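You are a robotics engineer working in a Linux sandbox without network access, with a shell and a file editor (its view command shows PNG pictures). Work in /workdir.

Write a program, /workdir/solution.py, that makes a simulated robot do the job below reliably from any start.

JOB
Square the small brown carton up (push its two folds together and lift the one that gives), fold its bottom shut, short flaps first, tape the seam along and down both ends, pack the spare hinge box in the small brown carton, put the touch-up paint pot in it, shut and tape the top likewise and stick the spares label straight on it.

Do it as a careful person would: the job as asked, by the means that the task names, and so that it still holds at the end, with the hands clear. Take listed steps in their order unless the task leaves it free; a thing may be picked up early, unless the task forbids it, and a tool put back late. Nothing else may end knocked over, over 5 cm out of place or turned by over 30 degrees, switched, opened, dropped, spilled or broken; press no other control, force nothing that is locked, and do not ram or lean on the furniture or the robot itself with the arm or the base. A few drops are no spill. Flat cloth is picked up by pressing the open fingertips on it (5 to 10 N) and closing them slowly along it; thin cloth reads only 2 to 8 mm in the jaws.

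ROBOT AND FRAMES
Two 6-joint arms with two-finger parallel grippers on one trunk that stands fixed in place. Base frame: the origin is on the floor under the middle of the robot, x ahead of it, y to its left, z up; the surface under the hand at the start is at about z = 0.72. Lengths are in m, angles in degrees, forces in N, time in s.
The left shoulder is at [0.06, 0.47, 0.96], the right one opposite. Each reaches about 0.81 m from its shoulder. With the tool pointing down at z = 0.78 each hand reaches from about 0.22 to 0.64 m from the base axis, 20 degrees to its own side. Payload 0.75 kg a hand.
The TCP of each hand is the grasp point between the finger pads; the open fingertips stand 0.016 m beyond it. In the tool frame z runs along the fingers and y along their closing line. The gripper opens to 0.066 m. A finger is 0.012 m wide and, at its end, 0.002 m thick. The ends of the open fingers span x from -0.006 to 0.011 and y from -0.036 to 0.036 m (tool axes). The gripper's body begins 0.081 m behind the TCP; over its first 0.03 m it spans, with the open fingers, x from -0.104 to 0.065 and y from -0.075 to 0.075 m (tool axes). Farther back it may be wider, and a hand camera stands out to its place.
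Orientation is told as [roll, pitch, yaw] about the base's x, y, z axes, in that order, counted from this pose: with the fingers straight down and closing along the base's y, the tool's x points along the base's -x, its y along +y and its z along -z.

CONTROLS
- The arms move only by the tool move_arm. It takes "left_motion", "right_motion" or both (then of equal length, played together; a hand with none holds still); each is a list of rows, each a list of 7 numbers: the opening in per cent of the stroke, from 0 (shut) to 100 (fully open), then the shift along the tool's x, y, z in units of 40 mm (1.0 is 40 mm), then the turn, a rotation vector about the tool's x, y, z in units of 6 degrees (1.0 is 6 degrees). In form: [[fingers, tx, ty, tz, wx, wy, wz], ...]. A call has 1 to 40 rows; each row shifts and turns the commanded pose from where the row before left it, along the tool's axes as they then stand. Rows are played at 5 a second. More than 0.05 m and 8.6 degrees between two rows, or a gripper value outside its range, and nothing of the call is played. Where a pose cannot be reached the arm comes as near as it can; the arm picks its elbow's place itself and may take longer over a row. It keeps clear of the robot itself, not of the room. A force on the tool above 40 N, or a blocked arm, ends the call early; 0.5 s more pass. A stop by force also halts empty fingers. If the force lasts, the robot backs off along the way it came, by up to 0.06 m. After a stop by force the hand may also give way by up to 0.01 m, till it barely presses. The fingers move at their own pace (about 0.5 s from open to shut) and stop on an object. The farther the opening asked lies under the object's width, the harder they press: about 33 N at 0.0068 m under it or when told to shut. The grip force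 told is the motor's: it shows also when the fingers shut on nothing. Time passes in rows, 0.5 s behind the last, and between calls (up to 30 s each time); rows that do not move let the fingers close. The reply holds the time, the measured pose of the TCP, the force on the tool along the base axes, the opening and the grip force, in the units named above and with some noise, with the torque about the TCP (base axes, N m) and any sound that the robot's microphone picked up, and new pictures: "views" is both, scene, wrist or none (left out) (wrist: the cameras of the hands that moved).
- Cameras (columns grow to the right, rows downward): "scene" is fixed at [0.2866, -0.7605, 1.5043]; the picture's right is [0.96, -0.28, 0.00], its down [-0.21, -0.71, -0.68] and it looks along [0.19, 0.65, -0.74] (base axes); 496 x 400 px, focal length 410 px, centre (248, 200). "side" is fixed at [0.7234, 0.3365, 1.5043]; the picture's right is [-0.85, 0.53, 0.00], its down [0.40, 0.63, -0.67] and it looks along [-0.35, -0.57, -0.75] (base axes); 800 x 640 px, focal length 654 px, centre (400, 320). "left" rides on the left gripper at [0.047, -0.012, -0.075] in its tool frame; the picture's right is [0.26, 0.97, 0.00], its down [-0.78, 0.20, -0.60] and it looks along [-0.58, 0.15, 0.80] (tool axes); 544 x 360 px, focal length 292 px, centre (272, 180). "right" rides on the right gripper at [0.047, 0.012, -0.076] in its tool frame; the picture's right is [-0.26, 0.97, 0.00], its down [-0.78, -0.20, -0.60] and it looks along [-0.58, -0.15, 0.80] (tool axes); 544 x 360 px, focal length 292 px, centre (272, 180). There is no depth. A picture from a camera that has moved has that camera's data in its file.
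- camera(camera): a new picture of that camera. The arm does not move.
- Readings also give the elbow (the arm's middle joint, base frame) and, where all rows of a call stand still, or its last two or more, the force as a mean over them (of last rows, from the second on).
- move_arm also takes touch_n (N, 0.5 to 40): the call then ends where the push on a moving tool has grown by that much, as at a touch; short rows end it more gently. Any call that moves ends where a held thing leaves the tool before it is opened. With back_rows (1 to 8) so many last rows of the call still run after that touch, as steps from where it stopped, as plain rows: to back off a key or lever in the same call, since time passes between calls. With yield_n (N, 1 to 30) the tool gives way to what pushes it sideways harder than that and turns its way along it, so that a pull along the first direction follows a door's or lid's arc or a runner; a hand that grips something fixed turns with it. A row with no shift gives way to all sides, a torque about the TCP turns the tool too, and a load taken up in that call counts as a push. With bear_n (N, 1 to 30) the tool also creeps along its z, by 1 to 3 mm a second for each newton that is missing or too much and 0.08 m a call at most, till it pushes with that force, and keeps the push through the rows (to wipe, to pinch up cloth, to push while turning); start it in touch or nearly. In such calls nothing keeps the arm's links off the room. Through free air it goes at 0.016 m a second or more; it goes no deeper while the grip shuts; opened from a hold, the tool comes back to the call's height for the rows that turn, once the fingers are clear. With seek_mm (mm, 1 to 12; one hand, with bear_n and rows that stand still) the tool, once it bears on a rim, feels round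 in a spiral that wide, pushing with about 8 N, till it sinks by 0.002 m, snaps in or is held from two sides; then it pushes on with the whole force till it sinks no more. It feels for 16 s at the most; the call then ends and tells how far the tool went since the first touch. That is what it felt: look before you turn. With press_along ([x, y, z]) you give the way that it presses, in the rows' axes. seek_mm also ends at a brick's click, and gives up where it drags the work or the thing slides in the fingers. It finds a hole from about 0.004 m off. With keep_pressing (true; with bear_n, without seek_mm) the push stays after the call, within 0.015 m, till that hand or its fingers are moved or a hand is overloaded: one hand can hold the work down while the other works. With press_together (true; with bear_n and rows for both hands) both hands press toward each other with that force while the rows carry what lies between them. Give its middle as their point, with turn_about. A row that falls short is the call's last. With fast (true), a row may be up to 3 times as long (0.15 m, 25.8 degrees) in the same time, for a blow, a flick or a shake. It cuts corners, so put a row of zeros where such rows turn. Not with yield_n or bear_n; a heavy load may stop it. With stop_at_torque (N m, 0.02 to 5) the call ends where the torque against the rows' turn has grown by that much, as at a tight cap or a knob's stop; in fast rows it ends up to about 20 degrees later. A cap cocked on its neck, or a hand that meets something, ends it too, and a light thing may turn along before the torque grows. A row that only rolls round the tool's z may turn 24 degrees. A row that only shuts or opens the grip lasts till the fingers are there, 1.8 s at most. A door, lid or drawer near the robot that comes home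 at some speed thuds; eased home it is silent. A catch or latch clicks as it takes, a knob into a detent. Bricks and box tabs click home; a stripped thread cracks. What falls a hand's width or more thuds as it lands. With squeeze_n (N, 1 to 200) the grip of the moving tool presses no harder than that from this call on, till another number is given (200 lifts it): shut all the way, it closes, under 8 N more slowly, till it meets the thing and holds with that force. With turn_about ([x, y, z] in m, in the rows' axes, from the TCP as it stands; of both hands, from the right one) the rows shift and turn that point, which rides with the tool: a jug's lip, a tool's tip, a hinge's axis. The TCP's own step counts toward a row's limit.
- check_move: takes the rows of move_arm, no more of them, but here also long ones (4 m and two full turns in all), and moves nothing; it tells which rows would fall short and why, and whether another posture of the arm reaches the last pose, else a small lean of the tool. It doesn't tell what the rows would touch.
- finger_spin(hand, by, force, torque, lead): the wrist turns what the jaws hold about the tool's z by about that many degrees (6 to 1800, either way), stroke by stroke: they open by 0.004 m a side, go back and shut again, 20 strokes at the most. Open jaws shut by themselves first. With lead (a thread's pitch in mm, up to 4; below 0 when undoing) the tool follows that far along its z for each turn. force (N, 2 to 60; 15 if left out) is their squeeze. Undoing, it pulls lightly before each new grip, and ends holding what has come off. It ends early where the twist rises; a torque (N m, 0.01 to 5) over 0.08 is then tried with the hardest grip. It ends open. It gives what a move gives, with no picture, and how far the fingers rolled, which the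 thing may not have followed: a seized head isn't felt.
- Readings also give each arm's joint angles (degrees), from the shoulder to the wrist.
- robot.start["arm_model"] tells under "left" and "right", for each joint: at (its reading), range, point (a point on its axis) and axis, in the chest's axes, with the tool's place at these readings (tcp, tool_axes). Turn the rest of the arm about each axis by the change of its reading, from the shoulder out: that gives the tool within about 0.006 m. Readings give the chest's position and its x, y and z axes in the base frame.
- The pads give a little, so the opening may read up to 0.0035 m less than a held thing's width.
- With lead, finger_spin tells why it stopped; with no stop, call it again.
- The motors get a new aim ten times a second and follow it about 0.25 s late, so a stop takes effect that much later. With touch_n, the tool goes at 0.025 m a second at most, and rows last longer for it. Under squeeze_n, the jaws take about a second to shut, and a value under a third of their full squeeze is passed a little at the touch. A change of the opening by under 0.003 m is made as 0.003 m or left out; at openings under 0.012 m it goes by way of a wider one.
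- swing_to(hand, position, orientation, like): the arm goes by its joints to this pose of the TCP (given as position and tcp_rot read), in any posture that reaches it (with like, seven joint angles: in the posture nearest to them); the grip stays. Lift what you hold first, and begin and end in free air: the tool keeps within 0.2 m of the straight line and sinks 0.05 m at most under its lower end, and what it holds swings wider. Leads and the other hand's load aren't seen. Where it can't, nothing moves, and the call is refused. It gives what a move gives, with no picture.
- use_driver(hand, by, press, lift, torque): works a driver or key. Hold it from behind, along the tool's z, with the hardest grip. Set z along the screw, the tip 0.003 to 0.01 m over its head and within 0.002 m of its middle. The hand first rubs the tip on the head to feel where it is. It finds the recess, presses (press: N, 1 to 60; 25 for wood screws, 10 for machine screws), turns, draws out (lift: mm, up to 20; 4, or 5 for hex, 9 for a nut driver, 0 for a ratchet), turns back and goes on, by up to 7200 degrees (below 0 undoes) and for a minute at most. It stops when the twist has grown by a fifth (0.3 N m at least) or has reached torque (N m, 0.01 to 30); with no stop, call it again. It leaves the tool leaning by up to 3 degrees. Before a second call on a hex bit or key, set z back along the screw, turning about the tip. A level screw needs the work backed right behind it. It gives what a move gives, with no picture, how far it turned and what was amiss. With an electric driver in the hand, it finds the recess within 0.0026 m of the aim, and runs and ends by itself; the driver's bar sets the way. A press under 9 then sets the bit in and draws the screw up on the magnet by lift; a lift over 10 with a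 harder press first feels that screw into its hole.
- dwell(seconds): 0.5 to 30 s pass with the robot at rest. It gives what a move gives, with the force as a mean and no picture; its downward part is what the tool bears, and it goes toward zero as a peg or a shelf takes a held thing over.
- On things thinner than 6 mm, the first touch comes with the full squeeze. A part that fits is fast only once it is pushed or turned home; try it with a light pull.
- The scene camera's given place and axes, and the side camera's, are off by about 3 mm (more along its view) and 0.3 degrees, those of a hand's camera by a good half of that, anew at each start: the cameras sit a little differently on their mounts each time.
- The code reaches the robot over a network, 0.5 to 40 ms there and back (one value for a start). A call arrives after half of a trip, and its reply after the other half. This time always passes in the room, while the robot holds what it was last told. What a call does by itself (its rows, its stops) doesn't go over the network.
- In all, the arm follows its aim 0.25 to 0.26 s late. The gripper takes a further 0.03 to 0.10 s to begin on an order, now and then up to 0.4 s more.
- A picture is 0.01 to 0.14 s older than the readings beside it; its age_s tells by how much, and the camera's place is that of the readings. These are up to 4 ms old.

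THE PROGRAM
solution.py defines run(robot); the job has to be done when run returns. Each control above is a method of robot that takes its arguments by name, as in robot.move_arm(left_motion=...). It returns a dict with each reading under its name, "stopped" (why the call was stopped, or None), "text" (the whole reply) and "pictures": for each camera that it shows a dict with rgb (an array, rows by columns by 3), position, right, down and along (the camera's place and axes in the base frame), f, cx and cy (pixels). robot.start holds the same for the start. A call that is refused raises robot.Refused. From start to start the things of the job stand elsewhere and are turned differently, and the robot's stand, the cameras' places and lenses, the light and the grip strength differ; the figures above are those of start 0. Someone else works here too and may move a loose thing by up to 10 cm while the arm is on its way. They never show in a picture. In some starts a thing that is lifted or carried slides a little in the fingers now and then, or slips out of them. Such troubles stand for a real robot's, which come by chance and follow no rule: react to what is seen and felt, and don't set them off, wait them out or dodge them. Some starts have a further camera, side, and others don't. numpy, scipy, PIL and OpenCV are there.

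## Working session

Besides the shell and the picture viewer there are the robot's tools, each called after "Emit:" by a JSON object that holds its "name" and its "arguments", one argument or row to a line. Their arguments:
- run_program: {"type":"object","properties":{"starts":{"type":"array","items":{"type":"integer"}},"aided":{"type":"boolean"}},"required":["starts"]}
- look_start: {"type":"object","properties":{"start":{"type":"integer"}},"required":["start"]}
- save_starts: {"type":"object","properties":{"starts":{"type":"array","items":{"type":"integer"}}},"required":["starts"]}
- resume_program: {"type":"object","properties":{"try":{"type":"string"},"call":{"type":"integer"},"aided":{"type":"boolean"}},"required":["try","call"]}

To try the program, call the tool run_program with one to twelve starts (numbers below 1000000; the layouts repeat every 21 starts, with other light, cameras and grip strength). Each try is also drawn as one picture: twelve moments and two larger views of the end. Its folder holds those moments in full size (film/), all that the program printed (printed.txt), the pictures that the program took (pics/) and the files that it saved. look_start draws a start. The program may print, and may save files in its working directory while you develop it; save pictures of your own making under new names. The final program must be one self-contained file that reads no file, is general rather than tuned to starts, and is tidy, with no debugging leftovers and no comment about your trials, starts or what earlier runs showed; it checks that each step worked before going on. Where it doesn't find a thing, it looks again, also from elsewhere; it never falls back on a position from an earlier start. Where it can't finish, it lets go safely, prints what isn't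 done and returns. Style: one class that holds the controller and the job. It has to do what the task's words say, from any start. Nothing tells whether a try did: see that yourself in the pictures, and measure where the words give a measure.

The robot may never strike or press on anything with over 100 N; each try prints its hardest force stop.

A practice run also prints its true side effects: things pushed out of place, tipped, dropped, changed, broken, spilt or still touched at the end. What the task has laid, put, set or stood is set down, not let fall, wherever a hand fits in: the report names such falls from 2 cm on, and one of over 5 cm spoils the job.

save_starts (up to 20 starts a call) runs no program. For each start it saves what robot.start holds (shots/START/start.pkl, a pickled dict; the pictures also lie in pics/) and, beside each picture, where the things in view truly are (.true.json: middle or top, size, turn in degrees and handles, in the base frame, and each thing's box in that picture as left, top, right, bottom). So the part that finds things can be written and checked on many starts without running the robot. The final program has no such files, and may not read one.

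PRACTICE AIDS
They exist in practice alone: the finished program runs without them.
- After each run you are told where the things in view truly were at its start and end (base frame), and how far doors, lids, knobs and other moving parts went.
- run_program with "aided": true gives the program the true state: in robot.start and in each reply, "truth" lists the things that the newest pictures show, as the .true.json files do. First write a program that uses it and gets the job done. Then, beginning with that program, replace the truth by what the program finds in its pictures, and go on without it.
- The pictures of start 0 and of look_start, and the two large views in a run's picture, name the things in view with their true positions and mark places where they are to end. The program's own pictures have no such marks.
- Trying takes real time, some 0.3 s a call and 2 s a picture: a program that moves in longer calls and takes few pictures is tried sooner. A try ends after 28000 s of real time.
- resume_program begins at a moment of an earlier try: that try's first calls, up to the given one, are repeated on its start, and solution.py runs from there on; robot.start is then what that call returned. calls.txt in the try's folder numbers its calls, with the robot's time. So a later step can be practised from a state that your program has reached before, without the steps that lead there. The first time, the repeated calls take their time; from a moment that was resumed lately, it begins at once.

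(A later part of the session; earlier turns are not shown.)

```bash
cd /workdir && sed -n 1,420p solution.py
```

```text
"""Make up, pack, tape and label the small brown carton with two arms."""
import itertools
from contextlib import suppress

import cv2
import numpy as np
from scipy.optimize import least_squares
from scipy.spatial.transform import Rotation

HANDS = ('left', 'right')
X, Y, Z = np.eye(3)
TABLE = 0.72


# ---------------------------------------------------------------- geometry

def vec(*a):
    return np.array(a, float)


def norm(v):
    return float(np.linalg.norm(v))


def unit(v):
    v = np.asarray(v, float)
    return v / np.linalg.norm(v)


def cosd(a):
    return np.cos(np.radians(a))


def sind(a):
    return np.sin(np.radians(a))


def wrap(a, period=360.0):
    return (a + period / 2) % period - period / 2


def heading(v):
    return float(np.degrees(np.arctan2(v[1], v[0])))


def rotvec(v):
    """Rotation matrix of a rotation vector in radians."""
    return cv2.Rodrigues(np.asarray(v, float))[0]


def rot(axis, degrees):
    return rotvec(axis * (np.radians(degrees) / norm(axis)))


def log_rot(R):
    return Rotation.from_matrix(R).as_rotvec()


def angle_between(Ra, Rb):
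    return float(np.degrees(np.arccos(np.clip((np.sum(Ra * Rb) - 1) / 2, -1, 1))))


def between(a, b, share):
    """The pose at a share of the straight way from pose a to pose b."""
    return a[0] + (b[0] - a[0]) * share, a[1] @ rotvec(log_rot(a[1].T @ b[1]) * share)


def frame(z, x=None, y=None):
    """Axes with the given z, and x or y as near to the given direction as can be."""
    z = unit(z)
    if y is None:
        x = unit(np.asarray(x, float) - z * np.dot(x, z))
        return np.column_stack([x, np.cross(z, x), z])
    y = unit(np.asarray(y, float) - z * np.dot(y, z))
    return np.column_stack([np.cross(y, z), y, z])


# -------------------------------------------------------------------- arms

DOWN = np.diag([-1.0, 1.0, -1.0])
SHOULDER = {'left': vec(0.06, 0.47, 0.96), 'right': vec(0.06, -0.47, 0.96)}
JOINT_SIGN = {'left': vec(-1, 1, 1, -1, 1, -1), 'right': vec(1, 1, 1, 1, 1, 1)}
JOINT_LOW = vec(-175, -104, 2, -175, -105, -175)
JOINT_HIGH = vec(175, 70, 178, 175, 126, 175)
UPPER_ARM = vec(0.0595, 0, 0.3)
FOREARM = 0.3
WRIST_TO_TCP = 0.1998
TIP = 0.016
CAMERA_MOUNT = {
    'left': (vec(0.0468, -0.0124, -0.0753), frame([-0.577, 0.153, 0.802], x=[0.256, 0.967, 0])),
    'right': (vec(0.0468, 0.0124, -0.0757), frame([-0.577, -0.153, 0.802], x=[-0.256, 0.967, 0])),
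}


def links(hand, q, error=None):
    """TCP, tool axes, elbow and wrist at the joint readings q.

    error: joint offsets (degrees), shift (mm) and tilt (degrees) of the arm's foot, link lengths (mm).
    """
    shoulder, upper, forearm, R = SHOULDER[hand], UPPER_ARM, FOREARM, np.eye(3)
    if error is not None:
        q = q + error[:6]
        shoulder = shoulder + error[6:9] * 1e-3
        R = rotvec(np.radians([error[9], error[10], 0]))
        upper, forearm = upper + vec(error[11], 0, error[12]) * 1e-3, forearm + error[13] * 1e-3
    q = np.asarray(q, float) * JOINT_SIGN[hand]
    R = R @ rot(Z, q[0]) @ rot(Y, q[1])
    elbow = shoulder + R @ upper
    R = R @ rot(Y, q[2])
    wrist = elbow + R[:, 2] * forearm
    R = R @ rot(Z, q[3]) @ rot(Y, q[4]) @ rot(Z, q[5])
    return wrist + R[:, 2] * WRIST_TO_TCP, R, elbow, wrist


def fk(hand, q, error=None):
    return links(hand, q, error)[:2]


def corrected(hand, q, error, p, R):
    """The true pose of something on the tool that the motors read as (p, R)."""
    (p_read, R_read), (p_true, R_true) = fk(hand, q), fk(hand, q, error)
    turn = R_true @ R_read.T
    return p_true + turn @ (p - p_read), turn @ R


def ik_all(hand, p, R):
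    """Both wrist postures for a pose (elbow up); none where it is out of reach."""
    w = p - R[:, 2] * WRIST_TO_TCP - SHOULDER[hand]
    upper = norm(UPPER_ARM)
    lean = np.degrees(np.arctan2(UPPER_ARM[0], UPPER_ARM[2]))
    c = (w @ w - upper ** 2 - FOREARM ** 2) / (2 * upper * FOREARM)
    if abs(c) > 1:
        return []
    bend = np.degrees(np.arccos(c))
    q1, q3 = heading(w), bend + lean
    q2 = np.degrees(np.arctan2(np.hypot(w[0], w[1]), w[2])
                    - np.arctan2(FOREARM * sind(bend), upper + FOREARM * cosd(bend))) - lean
    M = (rot(Z, q1) @ rot(Y, q2 + q3)).T @ R
    q5 = np.degrees(np.arccos(np.clip(M[2, 2], -1, 1)))
    q4, q6 = heading(M[:, 2]), heading([-M[2, 0], M[2, 1]])
    return [vec(q1, q2, q3, q4, q5, q6) * JOINT_SIGN[hand],
            vec(q1, q2, q3, wrap(q4 + 180), -q5, wrap(q6 + 180)) * JOINT_SIGN[hand]]


def ik(hand, p, R, near, error):
    """The joint readings, in the posture nearest to near, that truly bring the tool to a pose; or None."""
    aim_p, aim_R, q = p, R, near + error[:6]
    for _ in range(3):
        choices = ik_all(hand, aim_p, aim_R)
        if not choices:
            return None
        q = min(choices, key=lambda c: np.abs(c - q).sum())
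        got_p, got_R = fk(hand, q - error[:6], error)
        aim_p, aim_R = aim_p + p - got_p, R @ got_R.T @ aim_R
    return q - error[:6]


def joint_torques(hand, q, force, point):
    """The torques with which the joints exert a force at a point given in the tool's axes."""
    def place(angles):
        p, R = fk(hand, angles)
        return p + R @ point
    here = place(q)
    return np.array([(place(q + e * 0.01) - here) @ force for e in np.eye(6)]) / np.radians(0.01)


def elbow_bend(hand, pose):
    """How far the elbow is bent at a pose. A nearly straight arm cannot press: its friction reads as a high force."""
    return next((q[2] for q in ik_all(hand, *pose)), 0.0)


def joint_margin(q):
    return min((q - JOINT_LOW).min(), (JOINT_HIGH - q).min())


# ----------------------------------------------------------------- cameras

# The corners of a finger and its mount in the tool's axes, y counted from its pad.
FINGER = np.array([(x, y, z) for xs, ys, z in (((-0.006, 0.008), (0, 0.004), 0.018),
                                               ((-0.025, 0.024), (0.003, 0.028), -0.045),
                                               ((-0.02, 0.015), (0.003, 0.05), -0.07)) for x in xs for y in ys])


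def project(view, points):
    """Pixel coordinates (pixel centres at whole numbers) of base-frame points."""
    d = (np.asarray(points, float) - view['p']) @ view['R']
    return d[..., :2] / np.maximum(d[..., 2:], 1e-3) * view['f'] + view['c']


def rays(view, pixels):
    d = (np.asarray(pixels, float) - view['c']) / view['f']
    return np.concatenate([d, np.ones_like(d[..., :1])], -1) @ view['R'].T


def make_view(name, picture, q=None, opening=None):
    """A picture with its camera's data, the joint readings and the mask of what the fingers leave free."""
    rgb = np.ascontiguousarray(picture['rgb'])
    view = dict(name=name, rgb=rgb, q=q, f=picture['f'], c=vec(picture['cx'], picture['cy']) - 0.5,
                p0=np.array(picture['position'], float), R0=frame(picture['along'], x=picture['right']),
                free=np.ones(rgb.shape[:2], np.uint8))
    if name in HANDS:
        view['p'], view['R'] = CAMERA_MOUNT[name]
        for side in (1, -1):
            corners = (FINGER + Y * opening / 2) * vec(1, side, 1)
            cv2.fillConvexPoly(view['free'], cv2.convexHull(np.int32(project(view, corners))), 0)
    view['p'], view['R'] = view['p0'], view['R0']
    return view


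def camera_pose(view, error):
    """A camera's true pose, given its mounting error and, for a hand's camera, the arm's errors."""
    p, R = view['p0'], view['R0']
    if view['q'] is not None:
        p, R = corrected(view['name'], view['q'], error[6:], p, R)
    return p + R @ error[:3] * 1e-3, R @ rotvec(np.radians(error[3:6]))


def features(view):
    if 'features' not in view:
        grey = cv2.cvtColor(view['rgb'], cv2.COLOR_RGB2GRAY)
        grey = cv2.createCLAHE(2.0, (4, 4)).apply(cv2.GaussianBlur(grey, (0, 0), 0.6))
        sift = cv2.SIFT_create(1500, contrastThreshold=0.02, enable_precise_upscale=True)
        points, descriptors = sift.detectAndCompute(grey, view['free'])
        if descriptors is None:
            points, descriptors = [], np.zeros((0, 128), np.float32)
        view['features'] = (np.array([k.pt for k in points]).reshape(-1, 2),
                            np.sqrt(descriptors / (descriptors.sum(1, keepdims=True) + 1e-6)))
    return view['features']


def epipolar_error(a, b, da, db):
    """How far, in pixels, rays da from view a and db from view b miss each other."""
    base = b['p'] - a['p']
    na, nb = np.cross(base, da), np.cross(base, db)
    spread = (np.sum((na @ b['R'][:, :2]) ** 2, -1) / b['f'] ** 2
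              + np.sum((nb @ a['R'][:, :2]) ** 2, -1) / a['f'] ** 2)
    return np.sum(na * db, -1) / np.sqrt(spread + 1e-18)


def match(a, b, gate):
    """Pixel pairs that look alike in two views and lie within gate pixels of each other's epipolar line."""
    (pa, fa), (pb, fb) = features(a), features(b)
    if min(len(pa), len(pb)) < 3:
        return pa[:0], pb[:0]
    distance = np.sqrt(np.maximum(2 - 2 * fa @ fb.T, 0))
    best = distance.argmin(1)
    two = np.partition(distance, 1, axis=1)[:, :2]
    keep = (distance.argmin(0)[best] == np.arange(len(pa))) & (two[:, 0] < 0.85 * two[:, 1]) & (two[:, 0] < 0.5)
    pa, pb = pa[keep], pb[best[keep]]
    keep = np.abs(epipolar_error(a, b, rays(a, pa), rays(b, pb))) < gate
    return pa[keep], pb[keep]


# ------------------------------------------------------------------ clearance

def hand_balls(opening):
    """Balls (x, y, z, radius) in the tool's axes that cover the gripper."""
    balls = [(0.047, 0, -0.08, 0.028), (-0.07, 0, -0.135, 0.048), (0, 0, -0.15, 0.045), (0, 0, -0.2, 0.05),
             (0, 0, -0.095, 0.035)]
    for side in (1, -1):
        y = side * opening / 2
        balls += [(0, y + side * 0.002, 0.011, 0.006), (0, y + side * 0.007, -0.008, 0.013),
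                  (0, y + side * 0.014, -0.04, 0.024), (0, side * 0.05, -0.09, 0.035)]
    return np.array(balls)


def arm_balls(hand, q, error, on_tool):
    p, R, elbow, wrist = links(hand, q, error)
    forearm = [(*(wrist + (elbow - wrist) * k), 0.048) for k in (0.25, 0.5, 0.75, 1.0)]
    return np.vstack([np.column_stack([p + on_tool[:, :3] @ R.T, on_tool[:, 3]]), forearm])


def block(centre, size, yaw=0.0):
    """An obstacle: its middle, its half sizes and its axes."""
    return np.asarray(centre, float), np.asarray(size, float) / 2, rot(Z, yaw)


def gap_to_blocks(balls, blocks):
    gap = 1.0
    for centre, half, R in blocks:
        d = np.abs((balls[:, :3] - centre) @ R) - half
        gap = min(gap, (np.linalg.norm(np.maximum(d, 0), axis=1) + np.minimum(d.max(1), 0) - balls[:, 3]).min())
    return gap


def gap_between(a, b):
    return (np.linalg.norm(a[:, None, :3] - b[None, :, :3], axis=2) - a[:, None, 3] - b[None, :, 3]).min()


# The table, the robot's plinth, its two arm columns and the mast between them.
FIXTURES = [block((0.5, 0, TABLE - 0.5), (3, 3, 1)), block((-0.025, 0, 0.73), (0.4, 1.3, 0.2)),
            block((0.06, 0.47, 0.9), (0.11, 0.11, 0.2)), block((0.06, -0.47, 0.9), (0.11, 0.11, 0.2)),
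            block((-0.21, 0, 1.2), (0.08, 0.08, 0.9))]


# ------------------------------------------------------------------ the carton

# A place on the table is (x, y, heading). The lying carton's is the middle of the wall that it lies on,
# heading from its bottom to its top; the standing carton's is its middle, heading along its seam.
LONG, SHORT, WALL, CARD, FLAP = 0.24, 0.17, 0.101, 0.0035, 0.085
END = LONG / 2 + CARD
# How high the walls reach when the carton stands on its open flaps, and on its shut bottom.
HIGH_RIM, LOW_RIM = 0.1865, 0.103


def axes(place):
    a = vec(cosd(place[2]), sind(place[2]), 0)
    return a, np.cross(Z, a)


def at(place, along=0.0, across=0.0, height=0.0):
    a, b = axes(place)
    return vec(place[0], place[1], TABLE + height) + a * along + b * across


def moved(place, along=0.0, across=0.0):
    return vec(*at(place, along, across)[:2], place[2])


def tube_panels(middle, R, shear, flaps):
    """The carton's walls and flaps as (corner, side, side), in the middle of the card's thickness.

    R's x runs along the tube, its y along the first long wall, its z from that wall's middle into the tube.
    flaps: for both ends, how far each wall's flap is folded in.
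    """
    slant = vec(0, -cosd(shear), sind(shear)) * SHORT
    corners = [Y * LONG / 2, -Y * LONG / 2, -Y * LONG / 2 + slant, Y * LONG / 2 + slant]
    panels = []
    for k in range(4):
        start, side = corners[k], corners[(k + 1) % 4] - corners[k]
        run = unit(side)
        out = np.cross(X, run)
        start = start + out * CARD / 2
        panels.append((start - X * WALL / 2, side, X * WALL))
        for end, folds in zip((-1, 1), flaps):
            hinge = start + run * 0.001 + X * end * (WALL / 2 - CARD * (k % 2))
            panels.append((hinge, side - run * 0.002, (X * end * cosd(folds[k]) - out * sind(folds[k])) * FLAP))
    panels = np.array(panels) @ R.T
    panels[:, 0] += middle
    return panels


def lying_panels(place, shear):
    return tube_panels(at(place, height=CARD), rot(Z, place[2]), shear, np.zeros((2, 4)))


def standing_panels(place, rim, flaps, shear=90.0):
    """flaps: how far the upper ones are folded in; the right, near, left and far one."""
    a, b = axes(place)
    middle = at(place, SHORT / 2 * cosd(shear), -SHORT / 2 * sind(shear), rim - WALL / 2)
    return tube_panels(middle, frame(b, x=Z), shear, (np.full(4, 90.0 if rim < WALL + FLAP / 2 else 0.0), flaps))


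def balls_on(panels, radius=0.002):
    """Small balls all over some panels."""
    grid = np.array([(1, u, v) for u in np.linspace(0, 1, 6) for v in (0, 0.5, 1)])
    points = (grid @ panels).reshape(-1, 3)
    return np.column_stack([points, np.full(len(points), radius)])


# ------------------------------------------------------------------ hand poses

def fingertip(point, R, x=0.0, y=0.0):
    """The pose that puts the fingers' end, at (x, y) in the tool's axes, on a point."""
    return point - R @ vec(x, y, TIP), R


def leaning(toward, tilt):
    """Tool axes for a hand that points down and leans toward a side, its camera on that side."""
    return frame(-Z * cosd(tilt) - unit(toward) * sind(tilt), x=toward)


def shifted(pose, step):
    return pose[0] + step, pose[1]


def backed(pose, by):
    return shifted(pose, -pose[1][:, 2] * by)


def both(poses, change, *arguments):
    return {hand: change(pose, *arguments) for hand, pose in poses.items()}


def ways(*stops):
    """Each hand's list of poses, from a list of {hand: pose}."""
    return {hand: [stop[hand] for stop in stops] for hand in stops[0]}


def places_between(start, end, n):
    return [start + (end - start) * k / n for k in range(n + 1)]


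def balls_at(pose, opening=0.066):
    return placed_balls(pose, hand_balls(opening))


# The ways in which the contents may come to rest, and their sizes then. The fingers close on the second.
SIZES = {'box': (0.085, 0.052, 0.042), 'box on its side': (0.085, 0.042, 0.052),
         'box on its end': (0.042, 0.052, 0.085),
         'pot': (0.05, 0.051, 0.056), 'pot on its side': (0.056, 0.05, 0.052)}
# The ways in which a fallen gun may come to rest: how steeply it then rises from its handle's end,
# how high the middle of its roll is, and how far it has rolled over toward the right.
FALLEN = {'gun on its roll': (19, 0.054, -90), 'gun on its roller': (7, 0.059, 90), 'gun upside down': (4, 0.028, 180)}
# The things as blocks (middle, size) in the axes of their places.
BULK = {
    **{lie: [((0, 0, size[2] / 2), size)] for lie, size in SIZES.items()},
    'gun': [((0, 0, 0.029), (0.1, 0.108, 0.058)), ((0.079, -0.044, 0.029), (0.08, 0.055, 0.058)),
            ((-0.121, -0.027, 0.025), (0.137, 0.022, 0.05))],
    **{lie: [((0.03, 0, 1.5 * height), (0.17, 0.11, 3 * height))] for lie, (_, height, _) in FALLEN.items()},
    'feeder': [((0, 0.0264, 0.0375), (0.12, 0.118, 0.075)), ((0, -0.045, 0.075), (0.076, 0.026, 0.004))],
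    'leaflet': [((0, 0.0125 * k, 0.033 + 0.066 * k), (0.42, 0.193 - 0.025 * k, 0.066)) for k in range(4)],
}


# The tape gun's axes, from the middle of its roll: x away from its handle, y away from its roller, z up as it lies.
GUN_HEIGHT = 0.029
ROLLER, ROLLER_RADIUS = vec(0.105, -0.059, 0), 0.013
GUN_GRASP = vec(-0.082, -0.027, -0.006), frame([sind(38), 0, -cosd(38)], y=-Y)
HANDLE = np.array([(x, y, 0.0165) for x, y in ((-0.125, -0.037), (-0.06, -0.037), (-0.06, -0.017), (-0.125, -0.017))])
```

Emit:
{"name": "run_program", "arguments": {
  "starts": [90012,90013,90014,90015,90016,90017,90018,90019,90020,90021,90022,90023]
}}

```text
start 90012: the program ran to its end; ended at 1094 s after 565 calls; force stops 0; side effects: none; picture: runs/113_start90012/film.png
truly, at the start (base frame, m): spare hinge box middle [0.46, -0.405, 0.741], turned -77.0 degrees; small brown carton inside top [0.407, -0.05, 0.808], turned -85.0 degrees; touch-up paint pot middle [0.595, -0.399, 0.748], turned -89.0 degrees; spares label middle [0.578, 0.16, 0.795], turned -94.0 degrees; small brown carton left bottom flap middle [0.359, -0.018, 0.729], turned to 0.0 degrees (shut 90.0, open 0.0); small brown carton right bottom flap middle [0.379, -0.258, 0.725], turned to -0.0 degrees (shut 90.0, open 0.0); small brown carton right wall middle [0.469, -0.25, 0.725], turned to 2.0 degrees (shut 90.0, open 0.0); small brown carton left wall middle [0.449, -0.011, 0.729], turned to 2.0 degrees (shut 90.0, open 0.0); small brown carton front bottom flap middle [0.358, -0.054, 0.722], turned to 0.0 degrees (shut 90.0, open 0.0); small brown carton back bottom flap middle [0.372, -0.223, 0.732], turned to 0.0 degrees (shut 90.0, open 0.0); small brown carton back wall middle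 [0.466, -0.215, 0.732], turned to 178.0 degrees (shut 90.0, open 0.0); small brown carton right top flap middle [0.558, -0.243, 0.725], turned to -0.0 degrees (shut 90.0, open 0.0); red tape gun middle [0.509, -0.561, 0.749], turned -9.0 degrees; small brown carton back top flap middle [0.559, -0.207, 0.732], turned to 0.0 degrees (shut 90.0, open 0.0); small brown carton left top flap middle [0.538, -0.003, 0.729], turned to 0.0 degrees (shut 90.0, open 0.0); small brown carton front top flap middle [0.545, -0.038, 0.722], turned to 0.0 degrees (shut 90.0, open 0.0)
truly, at the end (base frame, m): small brown carton middle [0.338, -0.166, 0.772], turned 145.0 degrees; spare hinge box middle [0.365, -0.124, 0.744], turned -125.0 degrees; small brown carton inside top [0.388, -0.095, 0.728], turned 145.0 degrees; touch-up paint pot middle [0.411, -0.057, 0.751], turned -79.0 degrees; spares label middle [0.41, -0.058, 0.825], turned -124.0 degrees; small brown carton front top flap middle [0.363, -0.131, 0.823], turned to 90.3 degrees (shut 90.0, open 0.0); small brown carton left top flap middle [0.45, -0.14, 0.815], turned to 95.0 degrees (shut 90.0, open 0.0)
truly, parts that move: small brown carton left bottom flap turns from 90 (shut) to 0 (open) degrees: 0 at the start, -0.5 to 160.1 on the way, 91.3 at the end; small brown carton right bottom flap turns from 90 (shut) to 0 (open) degrees: -0 at the start, -0.1 to 158.8 on the way, 89.7 at the end; small brown carton right wall turns from 90 (shut) to 0 (open) degrees: 2 at the start, 2 to 135 on the way, 88 at the end; small brown carton left wall turns from 90 (shut) to 0 (open) degrees: 2 at the start, 2 to 135 on the way, 88 at the end; small brown carton front bottom flap turns from 90 (shut) to 0 (open)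 degrees: 0 at the start, -1.5 to 90.5 on the way, 90 at the end; small brown carton back bottom flap turns from 90 (shut) to 0 (open) degrees: 0 at the start, -2.4 to 90.4 on the way, 90 at the end; small brown carton back wall turns from 90 (shut) to 0 (open) degrees: 178 at the start, 45 to 178 on the way, 92 at the end; small brown carton right top flap turns from 90 (shut) to 0 (open) degrees: -0 at the start, -0 to 159.7 on the way, 93.9 at the end
The carton is packed, taped and labelled.

start 90013: the program ran to its end; ended at 1104 s after 567 calls; force stops 0; side effects: none; picture: runs/113_start90013/film.png
truly, at the start (base frame, m): small brown carton middle [0.362, -0.089, 0.722], turned -76.0 degrees; spare hinge box middle [0.392, -0.448, 0.741], turned 49.0 degrees; small brown carton inside top [0.319, -0.1, 0.808], turned -76.0 degrees; touch-up paint pot middle [0.536, -0.436, 0.748], turned -85.0 degrees; spares label middle [0.521, 0.103, 0.795], turned -86.0 degrees; small brown carton back wall middle [0.403, -0.254, 0.732], turned to 178.0 degrees (shut 90.0, open 0.0); small brown carton back bottom flap middle [0.312, -0.277, 0.732], turned to 0.0 degrees (shut 90.0, open 0.0); small brown carton right top flap middle [0.499, -0.266, 0.725], turned to -0.0 degrees (shut 90.0, open 0.0); small brown carton back top flap middle [0.494, -0.231, 0.732], turned to 0.0 degrees (shut 90.0, open 0.0); small brown carton left bottom flap middle [0.266, -0.077, 0.729], turned to 0.0 degrees (shut 90.0, open 0.0); small brown carton left wall middle [0.354, -0.055, 0.729], turned to 2.0 degrees (shut 90.0, open 0.0); small brown carton front bottom flap middle [0.271, -0.112, 0.722], turned to 0.0 degrees (shut 90.0, open 0.0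); small brown carton left top flap middle [0.441, -0.033, 0.729], turned to 0.0 degrees (shut 90.0, open 0.0); red tape gun middle [0.44, -0.59, 0.749], turned 1.0 degrees; small brown carton front top flap middle [0.453, -0.066, 0.722], turned to 0.0 degrees (shut 90.0, open 0.0); carton leaflet middle [0.728, -0.243, 0.853], turned -94.0 degrees
truly, at the end (base frame, m): small brown carton middle [0.337, -0.166, 0.772], turned 146.0 degrees; spare hinge box middle [0.368, -0.125, 0.744], turned -124.0 degrees; small brown carton inside top [0.385, -0.093, 0.728], turned 146.0 degrees; touch-up paint pot middle [0.409, -0.059, 0.751], turned -75.0 degrees; spares label middle [0.411, -0.056, 0.825], turned -123.0 degrees; small brown carton front top flap middle [0.361, -0.13, 0.823], turned to 90.2 degrees (shut 90.0, open 0.0); small brown carton left top flap middle [0.449, -0.137, 0.818], turned to 91.8 degrees (shut 90.0, open 0.0)
truly, parts that move: small brown carton back wall turns from 90 (shut) to 0 (open) degrees: 178 at the start, 45 to 178 on the way, 91.5 at the end; small brown carton back bottom flap turns from 90 (shut) to 0 (open) degrees: 0 at the start, -1.8 to 90.5 on the way, 90 at the end; small brown carton right top flap turns from 90 (shut) to 0 (open) degrees: -0 at the start, -0 to 157.7 on the way, 95.1 at the end; small brown carton back top flap turns from 90 (shut) to 0 (open) degrees: 0 at the start, -0.5 to 90.5 on the way, 90.4 at the end; small brown carton left bottom flap turns from 90 (shut) to 0 (open) degrees: 0 at the start, 0 to 161.4 on the way, 94.3 at the end; small brown carton left wall turns from 90 (shut) to 0 (open) degrees: 2 at the start, 2 to 135 on the way, 88.5 at the end; small brown carton front bottom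 flap turns from 90 (shut) to 0 (open) degrees: 0 at the start, -1.9 to 90.6 on the way, 90 at the end; small brown carton left top flap turns from 90 (shut) to 0 (open) degrees: 0 at the start, -1.3 to 155.7 on the way, 91.8 at the end
Mishap: the box has been moved.
The carton is packed, taped and labelled.

start 90014: the program ran to its end; ended at 1046 s after 545 calls; force stops 0; side effects: none; picture: runs/113_start90014/film.png
truly, at the start (base frame, m): small brown carton middle [0.46, -0.055, 0.722], turned -90.0 degrees; spare hinge box middle [0.426, -0.416, 0.741], turned 162.0 degrees; small brown carton inside top [0.415, -0.055, 0.808], turned -90.0 degrees; touch-up paint pot middle [0.59, -0.41, 0.748], turned -90.0 degrees; spares label middle [0.544, 0.16, 0.795], turned -90.0 degrees; small brown carton left bottom flap middle [0.37, -0.02, 0.729], turned to 0.0 degrees (shut 90.0, open 0.0); small brown carton front bottom flap middle [0.366, -0.055, 0.722], turned to 0.0 degrees (shut 90.0, open 0.0); small brown carton left wall middle [0.46, -0.02, 0.729], turned to 2.0 degrees (shut 90.0, open 0.0); small brown carton back wall middle [0.46, -0.225, 0.732], turned to 178.0 degrees (shut 90.0, open 0.0); small brown carton right wall middle [0.46, -0.26, 0.725], turned to 2.0 degrees (shut 90.0, open 0.0); small brown carton back bottom flap middle [0.366, -0.225, 0.732], turned to 0.0 degrees (shut 90.0, open 0.0); small brown carton right bottom flap middle [0.37, -0.26, 0.725], turned to -0.0 degrees (shut 90.0, open 0.0); small brown carton right top flap middle [0.55, -0.26, 0.725], turned to -0.0 degrees (shut 90.0, open 0.0); small brown carton back top flap middle [0.554, -0.225, 0.732], turned to 0.0 degrees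 (shut 90.0, open 0.0); small brown carton left top flap middle [0.55, -0.02, 0.729], turned to 0.0 degrees (shut 90.0, open 0.0); small brown carton front top flap middle [0.554, -0.055, 0.722], turned to 0.0 degrees (shut 90.0, open 0.0)
truly, at the end (base frame, m): small brown carton middle [0.339, -0.167, 0.772], turned 145.0 degrees; spare hinge box middle [0.366, -0.124, 0.744], turned 56.0 degrees; small brown carton inside top [0.388, -0.095, 0.728], turned 145.0 degrees; touch-up paint pot middle [0.413, -0.059, 0.751], turned -80.0 degrees; spares label middle [0.412, -0.059, 0.825], turned -124.0 degrees; small brown carton front top flap middle [0.363, -0.131, 0.823], turned to 90.2 degrees (shut 90.0, open 0.0); small brown carton left top flap middle [0.45, -0.14, 0.818], turned to 91.2 degrees (shut 90.0, open 0.0)
truly, parts that move: small brown carton left bottom flap turns from 90 (shut) to 0 (open) degrees: 0 at the start, 0 to 158.8 on the way, 92.7 at the end; small brown carton front bottom flap turns from 90 (shut) to 0 (open) degrees: 0 at the start, 0 to 90.5 on the way, 90 at the end; small brown carton left wall turns from 90 (shut) to 0 (open) degrees: 2 at the start, 2 to 135 on the way, 87.9 at the end; small brown carton back wall turns from 90 (shut) to 0 (open) degrees: 178 at the start, 45 to 178 on the way, 92.1 at the end; small brown carton right wall turns from 90 (shut) to 0 (open) degrees: 2 at the start, 2 to 135 on the way, 87.9 at the end; small brown carton back bottom flap turns from 90 (shut) to 0 (open) degrees: 0 at the start, -0.1 to 90.4 on the way, 90 at the end; small brown carton right bottom flap turns from 90 (shut) to 0 (open) degrees: -0 at the start, -0.4 to 157.7 on the way, 90.3 at the end; small brown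 carton right top flap turns from 90 (shut) to 0 (open) degrees: -0 at the start, -0 to 157.6 on the way, 95.6 at the end
The carton is packed, taped and labelled.

start 90015: the program ran to its end; ended at 1061 s after 544 calls; force stops 0; side effects: none; picture: runs/113_start90015/film.png
truly, at the start (base frame, m): small brown carton middle [0.439, -0.066, 0.722], turned -78.0 degrees; spare hinge box middle [0.505, -0.4, 0.741], turned 66.0 degrees; small brown carton inside top [0.396, -0.076, 0.808], turned -78.0 degrees; touch-up paint pot middle [0.596, -0.422, 0.748], turned -95.0 degrees; spares label middle [0.545, 0.156, 0.795], turned -77.0 degrees; small brown carton back bottom flap middle [0.384, -0.252, 0.732], turned to 0.0 degrees (shut 90.0, open 0.0); small brown carton back wall middle [0.476, -0.232, 0.732], turned to 178.0 degrees (shut 90.0, open 0.0); small brown carton left bottom flap middle [0.344, -0.051, 0.729], turned to 0.0 degrees (shut 90.0, open 0.0); small brown carton left wall middle [0.432, -0.032, 0.729], turned to 2.0 degrees (shut 90.0, open 0.0); red tape gun middle [0.47, -0.554, 0.749], turned -1.0 degrees; small brown carton right top flap middle [0.571, -0.247, 0.725], turned to -0.0 degrees (shut 90.0, open 0.0); small brown carton front bottom flap middle [0.348, -0.086, 0.722], turned to 0.0 degrees (shut 90.0, open 0.0); small brown carton back top flap middle [0.567, -0.212, 0.732], turned to 0.0 degrees (shut 90.0, open 0.0); small brown carton left top flap middle [0.52, -0.013, 0.729], turned to 0.0 degrees (shut 90.0, open 0.0); small brown carton front top flap middle [0.531, -0.046, 0.722], turned to 0.0 degrees (shut 90.0, open 0.0); label feeder middle [0.57, 0.162, 0.757], turned -77.0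 degrees
truly, at the end (base frame, m): small brown carton middle [0.343, -0.162, 0.772], turned 146.0 degrees; spare hinge box middle [0.37, -0.113, 0.744], turned -125.0 degrees; small brown carton inside top [0.392, -0.09, 0.728], turned 146.0 degrees; touch-up paint pot middle [0.415, -0.054, 0.751], turned -84.0 degrees; spares label middle [0.415, -0.053, 0.825], turned -124.0 degrees; small brown carton front top flap middle [0.368, -0.126, 0.823], turned to 90.2 degrees (shut 90.0, open 0.0); small brown carton left top flap middle [0.455, -0.133, 0.818], turned to 91.1 degrees (shut 90.0, open 0.0)
truly, parts that move: small brown carton back bottom flap turns from 90 (shut) to 0 (open) degrees: 0 at the start, -0.4 to 90.4 on the way, 90 at the end; small brown carton back wall turns from 90 (shut) to 0 (open) degrees: 178 at the start, 45 to 178 on the way, 91.7 at the end; small brown carton left bottom flap turns from 90 (shut) to 0 (open) degrees: 0 at the start, 0 to 160.7 on the way, 93.9 at the end; small brown carton left wall turns from 90 (shut) to 0 (open) degrees: 2 at the start, 2 to 135 on the way, 88.3 at the end; small brown carton right top flap turns from 90 (shut) to 0 (open) degrees: -0 at the start, -0 to 156.7 on the way, 91.7 at the end; small brown carton front bottom flap turns from 90 (shut) to 0 (open) degrees: 0 at the start, -0.3 to 90.6 on the way, 90 at the end; small brown carton back top flap turns from 90 (shut) to 0 (open) degrees: 0 at the start, -1.4 to 90.4 on the way, 90.3 at the end; small brown carton left top flap turns from 90 (shut) to 0 (open) degrees: 0 at the start, 0 to 154.7 on the way, 91.1 at the end
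The carton is packed, taped and labelled.

start 90016: the program ran to its end; ended at 1047 s after 540 calls; force stops 0; side effects: none; picture: runs/113_start90016/film.png
truly, at the start (base frame, m): small brown carton middle [0.42, -0.015, 0.722], turned -85.0 degrees; spare hinge box middle [0.453, -0.429, 0.741], turned -104.0 degrees; small brown carton inside top [0.375, -0.019, 0.808], turned -85.0 degrees; touch-up paint pot middle [0.56, -0.414, 0.748], turned -125.0 degrees; spares label middle [0.587, 0.168, 0.795], turned -119.0 degrees; small brown carton left bottom flap middle [0.327, 0.012, 0.729], turned to 0.0 degrees (shut 90.0, open 0.0); small brown carton left wall middle [0.416, 0.02, 0.729], turned to 2.0 degrees (shut 90.0, open 0.0); small brown carton front bottom flap middle [0.326, -0.023, 0.722], turned to 0.0 degrees (shut 90.0, open 0.0); small brown carton left top flap middle [0.506, 0.029, 0.729], turned to 0.0 degrees (shut 90.0, open 0.0); small brown carton back bottom flap middle [0.342, -0.192, 0.732], turned to 0.0 degrees (shut 90.0, open 0.0); small brown carton front top flap middle [0.513, -0.006, 0.722], turned to 0.0 degrees (shut 90.0, open 0.0); small brown carton right bottom flap middle [0.349, -0.227, 0.725], turned to -0.0 degrees (shut 90.0, open 0.0); small brown carton back wall middle [0.436, -0.184, 0.732], turned to 178.0 degrees (shut 90.0, open 0.0); small brown carton right wall middle [0.439, -0.219, 0.725], turned to 2.0 degrees (shut 90.0, open 0.0); label feeder middle [0.61, 0.155, 0.757], turned -119.0 degrees; small brown carton back top flap middle [0.529, -0.175, 0.732], turned to 0.0 degrees (shut 90.0, open 0.0)
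truly, at the end (base frame, m): small brown carton middle [0.343, -0.165, 0.772], turned 146.0 degrees; spare hinge box middle [0.368, -0.122, 0.744], turned -123.0 degrees; small brown carton inside top [0.391, -0.093, 0.728], turned 146.0 degrees; touch-up paint pot middle [0.415, -0.057, 0.751], turned -113.0 degrees; spares label middle [0.412, -0.055, 0.825], turned -122.0 degrees; small brown carton front top flap middle [0.367, -0.129, 0.823], turned to 90.2 degrees (shut 90.0, open 0.0); small brown carton left top flap middle [0.454, -0.136, 0.816], turned to 93.8 degrees (shut 90.0, open 0.0); red tape gun middle [0.439, -0.554, 0.749], turned -1.0 degrees
truly, parts that move: small brown carton left bottom flap turns from 90 (shut) to 0 (open) degrees: 0 at the start, 0 to 161.2 on the way, 93.6 at the end; small brown carton left wall turns from 90 (shut) to 0 (open) degrees: 2 at the start, 2 to 135 on the way, 87.8 at the end; small brown carton front bottom flap turns from 90 (shut) to 0 (open) degrees: 0 at the start, -3.9 to 90.5 on the way, 90 at the end; small brown carton left top flap turns from 90 (shut) to 0 (open) degrees: 0 at the start, 0 to 156.6 on the way, 93.8 at the end; small brown carton back bottom flap turns from 90 (shut) to 0 (open) degrees: 0 at the start, -4.3 to 90.4 on the way, 90 at the end; small brown carton front top flap turns from 90 (shut) to 0 (open) degrees: 0 at the start, -0.7 to 90.4 on the way, 90.2 at the end; small brown carton right bottom flap turns from 90 (shut) to 0 (open) degrees: -0 at the start, -0.3 to 161.2 on the way, 90.9 at the end; small brown carton back wall turns from 90 (shut) to 0 (open) degrees: 178 at the start, 45 to 178 on the way, 92.2 at the end
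The carton is packed, taped and labelled.

start 90017: the program ran to its end; ended at 1100 s after 571 calls; force stops 0; side effects: none; picture: runs/113_start90017/film.png
truly, at the start (base frame, m): small brown carton middle [0.448, -0.113, 0.722], turned -83.0 degrees; spare hinge box middle [0.4, -0.456, 0.741], turned -5.0 degrees; small brown carton inside top [0.404, -0.118, 0.808], turned -83.0 degrees; touch-up paint pot middle [0.512, -0.449, 0.748], turned -113.0 degrees; spares label middle [0.528, 0.122, 0.795], turned -101.0 degrees; small brown carton left bottom flap middle [0.355, -0.088, 0.729], turned to 0.0 degrees (shut 90.0, open 0.0); small brown carton left wall middle [0.444, -0.078, 0.729], turned to 2.0 degrees (shut 90.0, open 0.0); small brown carton front bottom flap middle [0.355, -0.123, 0.722], turned to 0.0 degrees (shut 90.0, open 0.0); small brown carton back bottom flap middle [0.374, -0.292, 0.732], turned to 0.0 degrees (shut 90.0, open 0.0); small brown carton left top flap middle [0.534, -0.068, 0.729], turned to 0.0 degrees (shut 90.0, open 0.0); label feeder middle [0.554, 0.117, 0.757], turned -101.0 degrees; small brown carton front top flap middle [0.542, -0.102, 0.722], turned to 0.0 degrees (shut 90.0, open 0.0); small brown carton back wall middle [0.468, -0.282, 0.732], turned to 178.0 degrees (shut 90.0, open 0.0); small brown carton back top flap middle [0.561, -0.271, 0.732], turned to 0.0 degrees (shut 90.0, open 0.0); carton leaflet middle [0.71, -0.291, 0.853], turned -81.0 degrees; red tape gun middle [0.471, -0.62, 0.749], turned -4.0 degrees
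truly, at the end (base frame, m): small brown carton middle [0.34, -0.17, 0.772], turned 145.0 degrees; spare hinge box middle [0.368, -0.122, 0.744], turned -125.0 degrees; small brown carton inside top [0.39, -0.099, 0.728], turned 145.0 degrees; touch-up paint pot middle [0.413, -0.061, 0.751], turned -102.0 degrees; spares label middle [0.408, -0.064, 0.825], turned -125.0 degrees; small brown carton front top flap middle [0.365, -0.135, 0.823], turned to 90.2 degrees (shut 90.0, open 0.0); small brown carton left top flap middle [0.451, -0.143, 0.816], turned to 93.5 degrees (shut 90.0, open 0.0)
truly, parts that move: small brown carton left bottom flap turns from 90 (shut) to 0 (open) degrees: 0 at the start, -0.1 to 159.4 on the way, 92.3 at the end; small brown carton left wall turns from 90 (shut) to 0 (open) degrees: 2 at the start, 2 to 135 on the way, 87.8 at the end; small brown carton front bottom flap turns from 90 (shut) to 0 (open) degrees: 0 at the start, -3.7 to 90.5 on the way, 90 at the end; small brown carton back bottom flap turns from 90 (shut) to 0 (open) degrees: 0 at the start, -2 to 90.5 on the way, 90 at the end; small brown carton left top flap turns from 90 (shut) to 0 (open) degrees: 0 at the start, 0 to 156.1 on the way, 93.5 at the end; small brown carton front top flap turns from 90 (shut) to 0 (open) degrees: 0 at the start, -1.2 to 90.4 on the way, 90.2 at the end; small brown carton back wall turns from 90 (shut) to 0 (open) degrees: 178 at the start, 45 to 178 on the way, 92.2 at the end; small brown carton back top flap turns from 90 (shut) to 0 (open) degrees: 0 at the start, -0.4 to 90.4 on the way, 90.4 at the end
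The carton is packed, taped and labelled.

start 90018: the program ran to its end; ended at 1097 s after 561 calls; force stops 0; side effects: none; picture: runs/113_start90018/film.png
truly, at the start (base frame, m): small brown carton middle [0.41, -0.105, 0.722], turned -90.0 degrees; spare hinge box middle [0.433, -0.463, 0.741], turned -132.0 degrees; small brown carton inside top [0.365, -0.105, 0.808], turned -90.0 degrees; touch-up paint pot middle [0.54, -0.46, 0.748], turned -90.0 degrees; spares label middle [0.494, 0.11, 0.795], turned -90.0 degrees; small brown carton left bottom flap middle [0.32, -0.07, 0.729], turned to 0.0 degrees (shut 90.0, open 0.0); small brown carton left wall middle [0.41, -0.07, 0.729], turned to 2.0 degrees (shut 90.0, open 0.0); small brown carton back wall middle [0.41, -0.275, 0.732], turned to 178.0 degrees (shut 90.0, open 0.0); small brown carton front bottom flap middle [0.316, -0.105, 0.722], turned to 0.0 degrees (shut 90.0, open 0.0); small brown carton back bottom flap middle [0.316, -0.275, 0.732], turned to 0.0 degrees (shut 90.0, open 0.0); small brown carton back top flap middle [0.504, -0.275, 0.732], turned to 0.0 degrees (shut 90.0, open 0.0); small brown carton left top flap middle [0.5, -0.07, 0.729], turned to 0.0 degrees (shut 90.0, open 0.0); label feeder middle [0.52, 0.11, 0.757], turned -90.0 degrees; small brown carton front top flap middle [0.504, -0.105, 0.722], turned to 0.0 degrees (shut 90.0, open 0.0); red tape gun middle [0.421, -0.587, 0.749], turned 0.0 degrees; carton leaflet middle [0.72, -0.24, 0.853], turned -90.0 degrees
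truly, at the end (base frame, m): small brown carton middle [0.34, -0.165, 0.772], turned 145.0 degrees; spare hinge box middle [0.367, -0.121, 0.744], turned -126.0 degrees; small brown carton inside top [0.389, -0.093, 0.728], turned 145.0 degrees; touch-up paint pot middle [0.411, -0.057, 0.751], turned -79.0 degrees; spares label middle [0.409, -0.059, 0.825], turned -124.0 degrees; small brown carton front top flap middle [0.364, -0.129, 0.823], turned to 90.2 degrees (shut 90.0, open 0.0); small brown carton left top flap middle [0.451, -0.137, 0.818], turned to 91.1 degrees (shut 90.0, open 0.0)
truly, parts that move: small brown carton left bottom flap turns from 90 (shut) to 0 (open) degrees: 0 at the start, -0.2 to 160.8 on the way, 91.7 at the end; small brown carton left wall turns from 90 (shut) to 0 (open) degrees: 2 at the start, 2 to 135 on the way, 87.8 at the end; small brown carton back wall turns from 90 (shut) to 0 (open) degrees: 178 at the start, 45 to 178 on the way, 92.2 at the end; small brown carton front bottom flap turns from 90 (shut) to 0 (open) degrees: 0 at the start, -1.9 to 90.5 on the way, 90 at the end; small brown carton back bottom flap turns from 90 (shut) to 0 (open) degrees: 0 at the start, -2.2 to 90.4 on the way, 90 at the end; small brown carton back top flap turns from 90 (shut) to 0 (open) degrees: 0 at the start, -1.7 to 90.4 on the way, 90.4 at the end; small brown carton left top flap turns from 90 (shut) to 0 (open) degrees: 0 at the start, 0 to 155.5 on the way, 91.1 at the end; small brown carton front top flap turns from 90 (shut) to 0 (open) degrees: 0 at the start, -0.5 to 90.3 on the way, 90.2 at the end
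The carton is packed, taped and labelled.

start 90019: the program ran to its end; ended at 1027 s after 534 calls; force stops 0; side effects: none; picture: runs/113_start90019/film.png
truly, at the start (base frame, m): spare hinge box middle [0.497, -0.391, 0.741], turned 3.0 degrees; small brown carton inside top [0.37, -0.044, 0.808], turned -83.0 degrees; touch-up paint pot middle [0.593, -0.397, 0.748], turned -92.0 degrees; spares label middle [0.573, 0.148, 0.795], turned -103.0 degrees; small brown carton right bottom flap middle [0.35, -0.253, 0.725], turned to -0.0 degrees (shut 90.0, open 0.0); small brown carton right wall middle [0.439, -0.242, 0.725], turned to 2.0 degrees (shut 90.0, open 0.0); small brown carton back bottom flap middle [0.342, -0.219, 0.732], turned to 0.0 degrees (shut 90.0, open 0.0); small brown carton back wall middle [0.435, -0.207, 0.732], turned to 178.0 degrees (shut 90.0, open 0.0); small brown carton left bottom flap middle [0.32, -0.015, 0.729], turned to 0.0 degrees (shut 90.0, open 0.0); small brown carton left wall middle [0.41, -0.004, 0.729], turned to 2.0 degrees (shut 90.0, open 0.0); red tape gun middle [0.464, -0.519, 0.749], turned -2.0 degrees; small brown carton front bottom flap middle [0.321, -0.05, 0.722], turned to 0.0 degrees (shut 90.0, open 0.0); small brown carton right top flap middle [0.529, -0.231, 0.725], turned to -0.0 degrees (shut 90.0, open 0.0); small brown carton left top flap middle [0.499, 0.007, 0.729], turned to 0.0 degrees (shut 90.0, open 0.0); small brown carton back top flap middle [0.528, -0.196, 0.732], turned to 0.0 degrees (shut 90.0, open 0.0); small brown carton front top flap middle [0.507, -0.027, 0.722], turned to 0.0 degrees (shut 90.0, open 0.0)
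truly, at the end (base frame, m): small brown carton middle [0.34, -0.165, 0.772], turned 145.0 degrees; spare hinge box middle [0.361, -0.126, 0.744], turned -125.0 degrees; small brown carton inside top [0.389, -0.094, 0.728], turned 145.0 degrees; touch-up paint pot middle [0.416, -0.053, 0.751], turned -83.0 degrees; spares label middle [0.41, -0.063, 0.825], turned -125.0 degrees; small brown carton front top flap middle [0.365, -0.13, 0.823], turned to 90.2 degrees (shut 90.0, open 0.0); small brown carton left top flap middle [0.451, -0.139, 0.817], turned to 92.3 degrees (shut 90.0, open 0.0); red tape gun middle [0.463, -0.519, 0.749], turned -2.0 degrees
truly, parts that move: small brown carton right bottom flap turns from 90 (shut) to 0 (open) degrees: -0 at the start, -0 to 158.7 on the way, 89.7 at the end; small brown carton right wall turns from 90 (shut) to 0 (open) degrees: 2 at the start, 2 to 135 on the way, 87.8 at the end; small brown carton back bottom flap turns from 90 (shut) to 0 (open) degrees: 0 at the start, -2.1 to 90.4 on the way, 90 at the end; small brown carton back wall turns from 90 (shut) to 0 (open) degrees: 178 at the start, 45 to 178 on the way, 92.2 at the end; small brown carton left bottom flap turns from 90 (shut) to 0 (open) degrees: 0 at the start, 0 to 158.3 on the way, 92.1 at the end; small brown carton left wall turns from 90 (shut) to 0 (open) degrees: 2 at the start, 2 to 135 on the way, 87.8 at the end; small brown carton front bottom flap turns from 90 (shut) to 0 (open) degrees: 0 at the start, -1.5 to 90.4 on the way, 90 at the end; small brown carton right top flap turns from 90 (shut) to 0 (open) degrees: -0 at the start, -0 to 157.7 on the way, 94.4 at the end
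The carton is packed, taped and labelled.

start 90020: the program ran to its end; ended at 1142 s after 589 calls; force stops 0; side effects: none; picture: runs/113_start90020/film.png
truly, at the start (base frame, m): spare hinge box middle [0.418, -0.447, 0.741], turned 26.0 degrees; small brown carton inside top [0.365, -0.105, 0.808], turned -90.0 degrees; touch-up paint pot middle [0.54, -0.46, 0.748], turned -90.0 degrees; spares label middle [0.494, 0.11, 0.795], turned -90.0 degrees; small brown carton left bottom flap middle [0.32, -0.07, 0.729], turned to 0.0 degrees (shut 90.0, open 0.0); small brown carton left wall middle [0.41, -0.07, 0.729], turned to 2.0 degrees (shut 90.0, open 0.0); small brown carton front bottom flap middle [0.316, -0.105, 0.722], turned to 0.0 degrees (shut 90.0, open 0.0); small brown carton right wall middle [0.41, -0.31, 0.725], turned to 2.0 degrees (shut 90.0, open 0.0); small brown carton back wall middle [0.41, -0.275, 0.732], turned to 178.0 degrees (shut 90.0, open 0.0); label feeder middle [0.52, 0.11, 0.757], turned -90.0 degrees; red tape gun middle [0.421, -0.587, 0.749], turned 0.0 degrees; small brown carton left top flap middle [0.5, -0.07, 0.729], turned to 0.0 degrees (shut 90.0, open 0.0); small brown carton right bottom flap middle [0.32, -0.31, 0.725], turned to -0.0 degrees (shut 90.0, open 0.0); small brown carton right top flap middle [0.5, -0.31, 0.725], turned to -0.0 degrees (shut 90.0, open 0.0); small brown carton back bottom flap middle [0.316, -0.275, 0.732], turned to 0.0 degrees (shut 90.0, open 0.0); small brown carton back top flap middle [0.504, -0.275, 0.732], turned to 0.0 degrees (shut 90.0, open 0.0)
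truly, at the end (base frame, m): small brown carton middle [0.332, -0.164, 0.772], turned 145.0 degrees; spare hinge box middle [0.355, -0.126, 0.744], turned -125.0 degrees; small brown carton inside top [0.381, -0.093, 0.728], turned 145.0 degrees; touch-up paint pot middle [0.399, -0.055, 0.751], turned -80.0 degrees; spares label middle [0.406, -0.059, 0.825], turned -125.0 degrees; small brown carton front top flap middle [0.356, -0.129, 0.823], turned to 90.2 degrees (shut 90.0, open 0.0); small brown carton left top flap middle [0.443, -0.137, 0.817], turned to 93.0 degrees (shut 90.0, open 0.0)
truly, parts that move: small brown carton left bottom flap turns from 90 (shut) to 0 (open) degrees: 0 at the start, 0 to 159.2 on the way, 92.3 at the end; small brown carton left wall turns from 90 (shut) to 0 (open) degrees: 2 at the start, 2 to 135 on the way, 87.9 at the end; small brown carton front bottom flap turns from 90 (shut) to 0 (open) degrees: 0 at the start, 0 to 90.5 on the way, 90 at the end; small brown carton right wall turns from 90 (shut) to 0 (open) degrees: 2 at the start, 2 to 135 on the way, 87.9 at the end; small brown carton back wall turns from 90 (shut) to 0 (open) degrees: 178 at the start, 45 to 178 on the way, 92.1 at the end; small brown carton left top flap turns from 90 (shut) to 0 (open) degrees: 0 at the start, -0.5 to 155.5 on the way, 93 at the end; small brown carton right bottom flap turns from 90 (shut) to 0 (open) degrees: -0 at the start, -0.1 to 158.8 on the way, 89.7 at the end; small brown carton right top flap turns from 90 (shut) to 0 (open) degrees: -0 at the start, -0.4 to 157.1 on the way, 95.6 at the end
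The carton is packed, taped and labelled.

start 90021: the program ran to its end; ended at 1041 s after 536 calls; force stops 0; side effects: none; picture: runs/113_start90021/film.png
truly, at the start (base frame, m): small brown carton middle [0.417, -0.101, 0.722], turned -82.0 degrees; spare hinge box middle [0.427, -0.437, 0.741], turned -19.0 degrees; small brown carton inside top [0.373, -0.107, 0.808], turned -82.0 degrees; touch-up paint pot middle [0.597, -0.444, 0.748], turned -98.0 degrees; spares label middle [0.539, 0.149, 0.795], turned -75.0 degrees; small brown carton left bottom flap middle [0.323, -0.079, 0.729], turned to 0.0 degrees (shut 90.0, open 0.0); small brown carton left wall middle [0.412, -0.066, 0.729], turned to 2.0 degrees (shut 90.0, open 0.0); red tape gun middle [0.485, -0.564, 0.749], turned 2.0 degrees; small brown carton back wall middle [0.44, -0.27, 0.732], turned to 178.0 degrees (shut 90.0, open 0.0); small brown carton back bottom flap middle [0.347, -0.282, 0.732], turned to 0.0 degrees (shut 90.0, open 0.0); small brown carton right top flap middle [0.534, -0.292, 0.725], turned to -0.0 degrees (shut 90.0, open 0.0); small brown carton front bottom flap middle [0.324, -0.114, 0.722], turned to 0.0 degrees (shut 90.0, open 0.0); small brown carton left top flap middle [0.502, -0.054, 0.729], turned to 0.0 degrees (shut 90.0, open 0.0); small brown carton back top flap middle [0.533, -0.257, 0.732], turned to 0.0 degrees (shut 90.0, open 0.0); small brown carton front top flap middle [0.51, -0.089, 0.722], turned to 0.0 degrees (shut 90.0, open 0.0); label feeder middle [0.564, 0.156, 0.757], turned -75.0 degrees
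truly, at the end (base frame, m): small brown carton middle [0.337, -0.161, 0.772], turned 146.0 degrees; spare hinge box middle [0.366, -0.121, 0.744], turned -124.0 degrees; small brown carton inside top [0.387, -0.089, 0.728], turned 146.0 degrees; touch-up paint pot middle [0.41, -0.056, 0.751], turned -88.0 degrees; spares label middle [0.405, -0.057, 0.825], turned -125.0 degrees; small brown carton front top flap middle [0.362, -0.125, 0.823], turned to 90.2 degrees (shut 90.0, open 0.0); small brown carton left top flap middle [0.448, -0.133, 0.816], turned to 94.2 degrees (shut 90.0, open 0.0)
truly, parts that move: small brown carton left bottom flap turns from 90 (shut) to 0 (open) degrees: 0 at the start, 0 to 160.9 on the way, 94 at the end; small brown carton left wall turns from 90 (shut) to 0 (open) degrees: 2 at the start, 2 to 135 on the way, 87.8 at the end; small brown carton back wall turns from 90 (shut) to 0 (open) degrees: 178 at the start, 45 to 178 on the way, 92.2 at the end; small brown carton back bottom flap turns from 90 (shut) to 0 (open) degrees: 0 at the start, -1.8 to 90.5 on the way, 90 at the end; small brown carton right top flap turns from 90 (shut) to 0 (open) degrees: -0 at the start, -0 to 155.1 on the way, 94.4 at the end; small brown carton front bottom flap turns from 90 (shut) to 0 (open) degrees: 0 at the start, -3 to 90.5 on the way, 90 at the end; small brown carton left top flap turns from 90 (shut) to 0 (open) degrees: 0 at the start, -0.2 to 157.5 on the way, 94.2 at the end; small brown carton back top flap turns from 90 (shut) to 0 (open) degrees: 0 at the start, -1.6 to 90.4 on the way, 90.4 at the end
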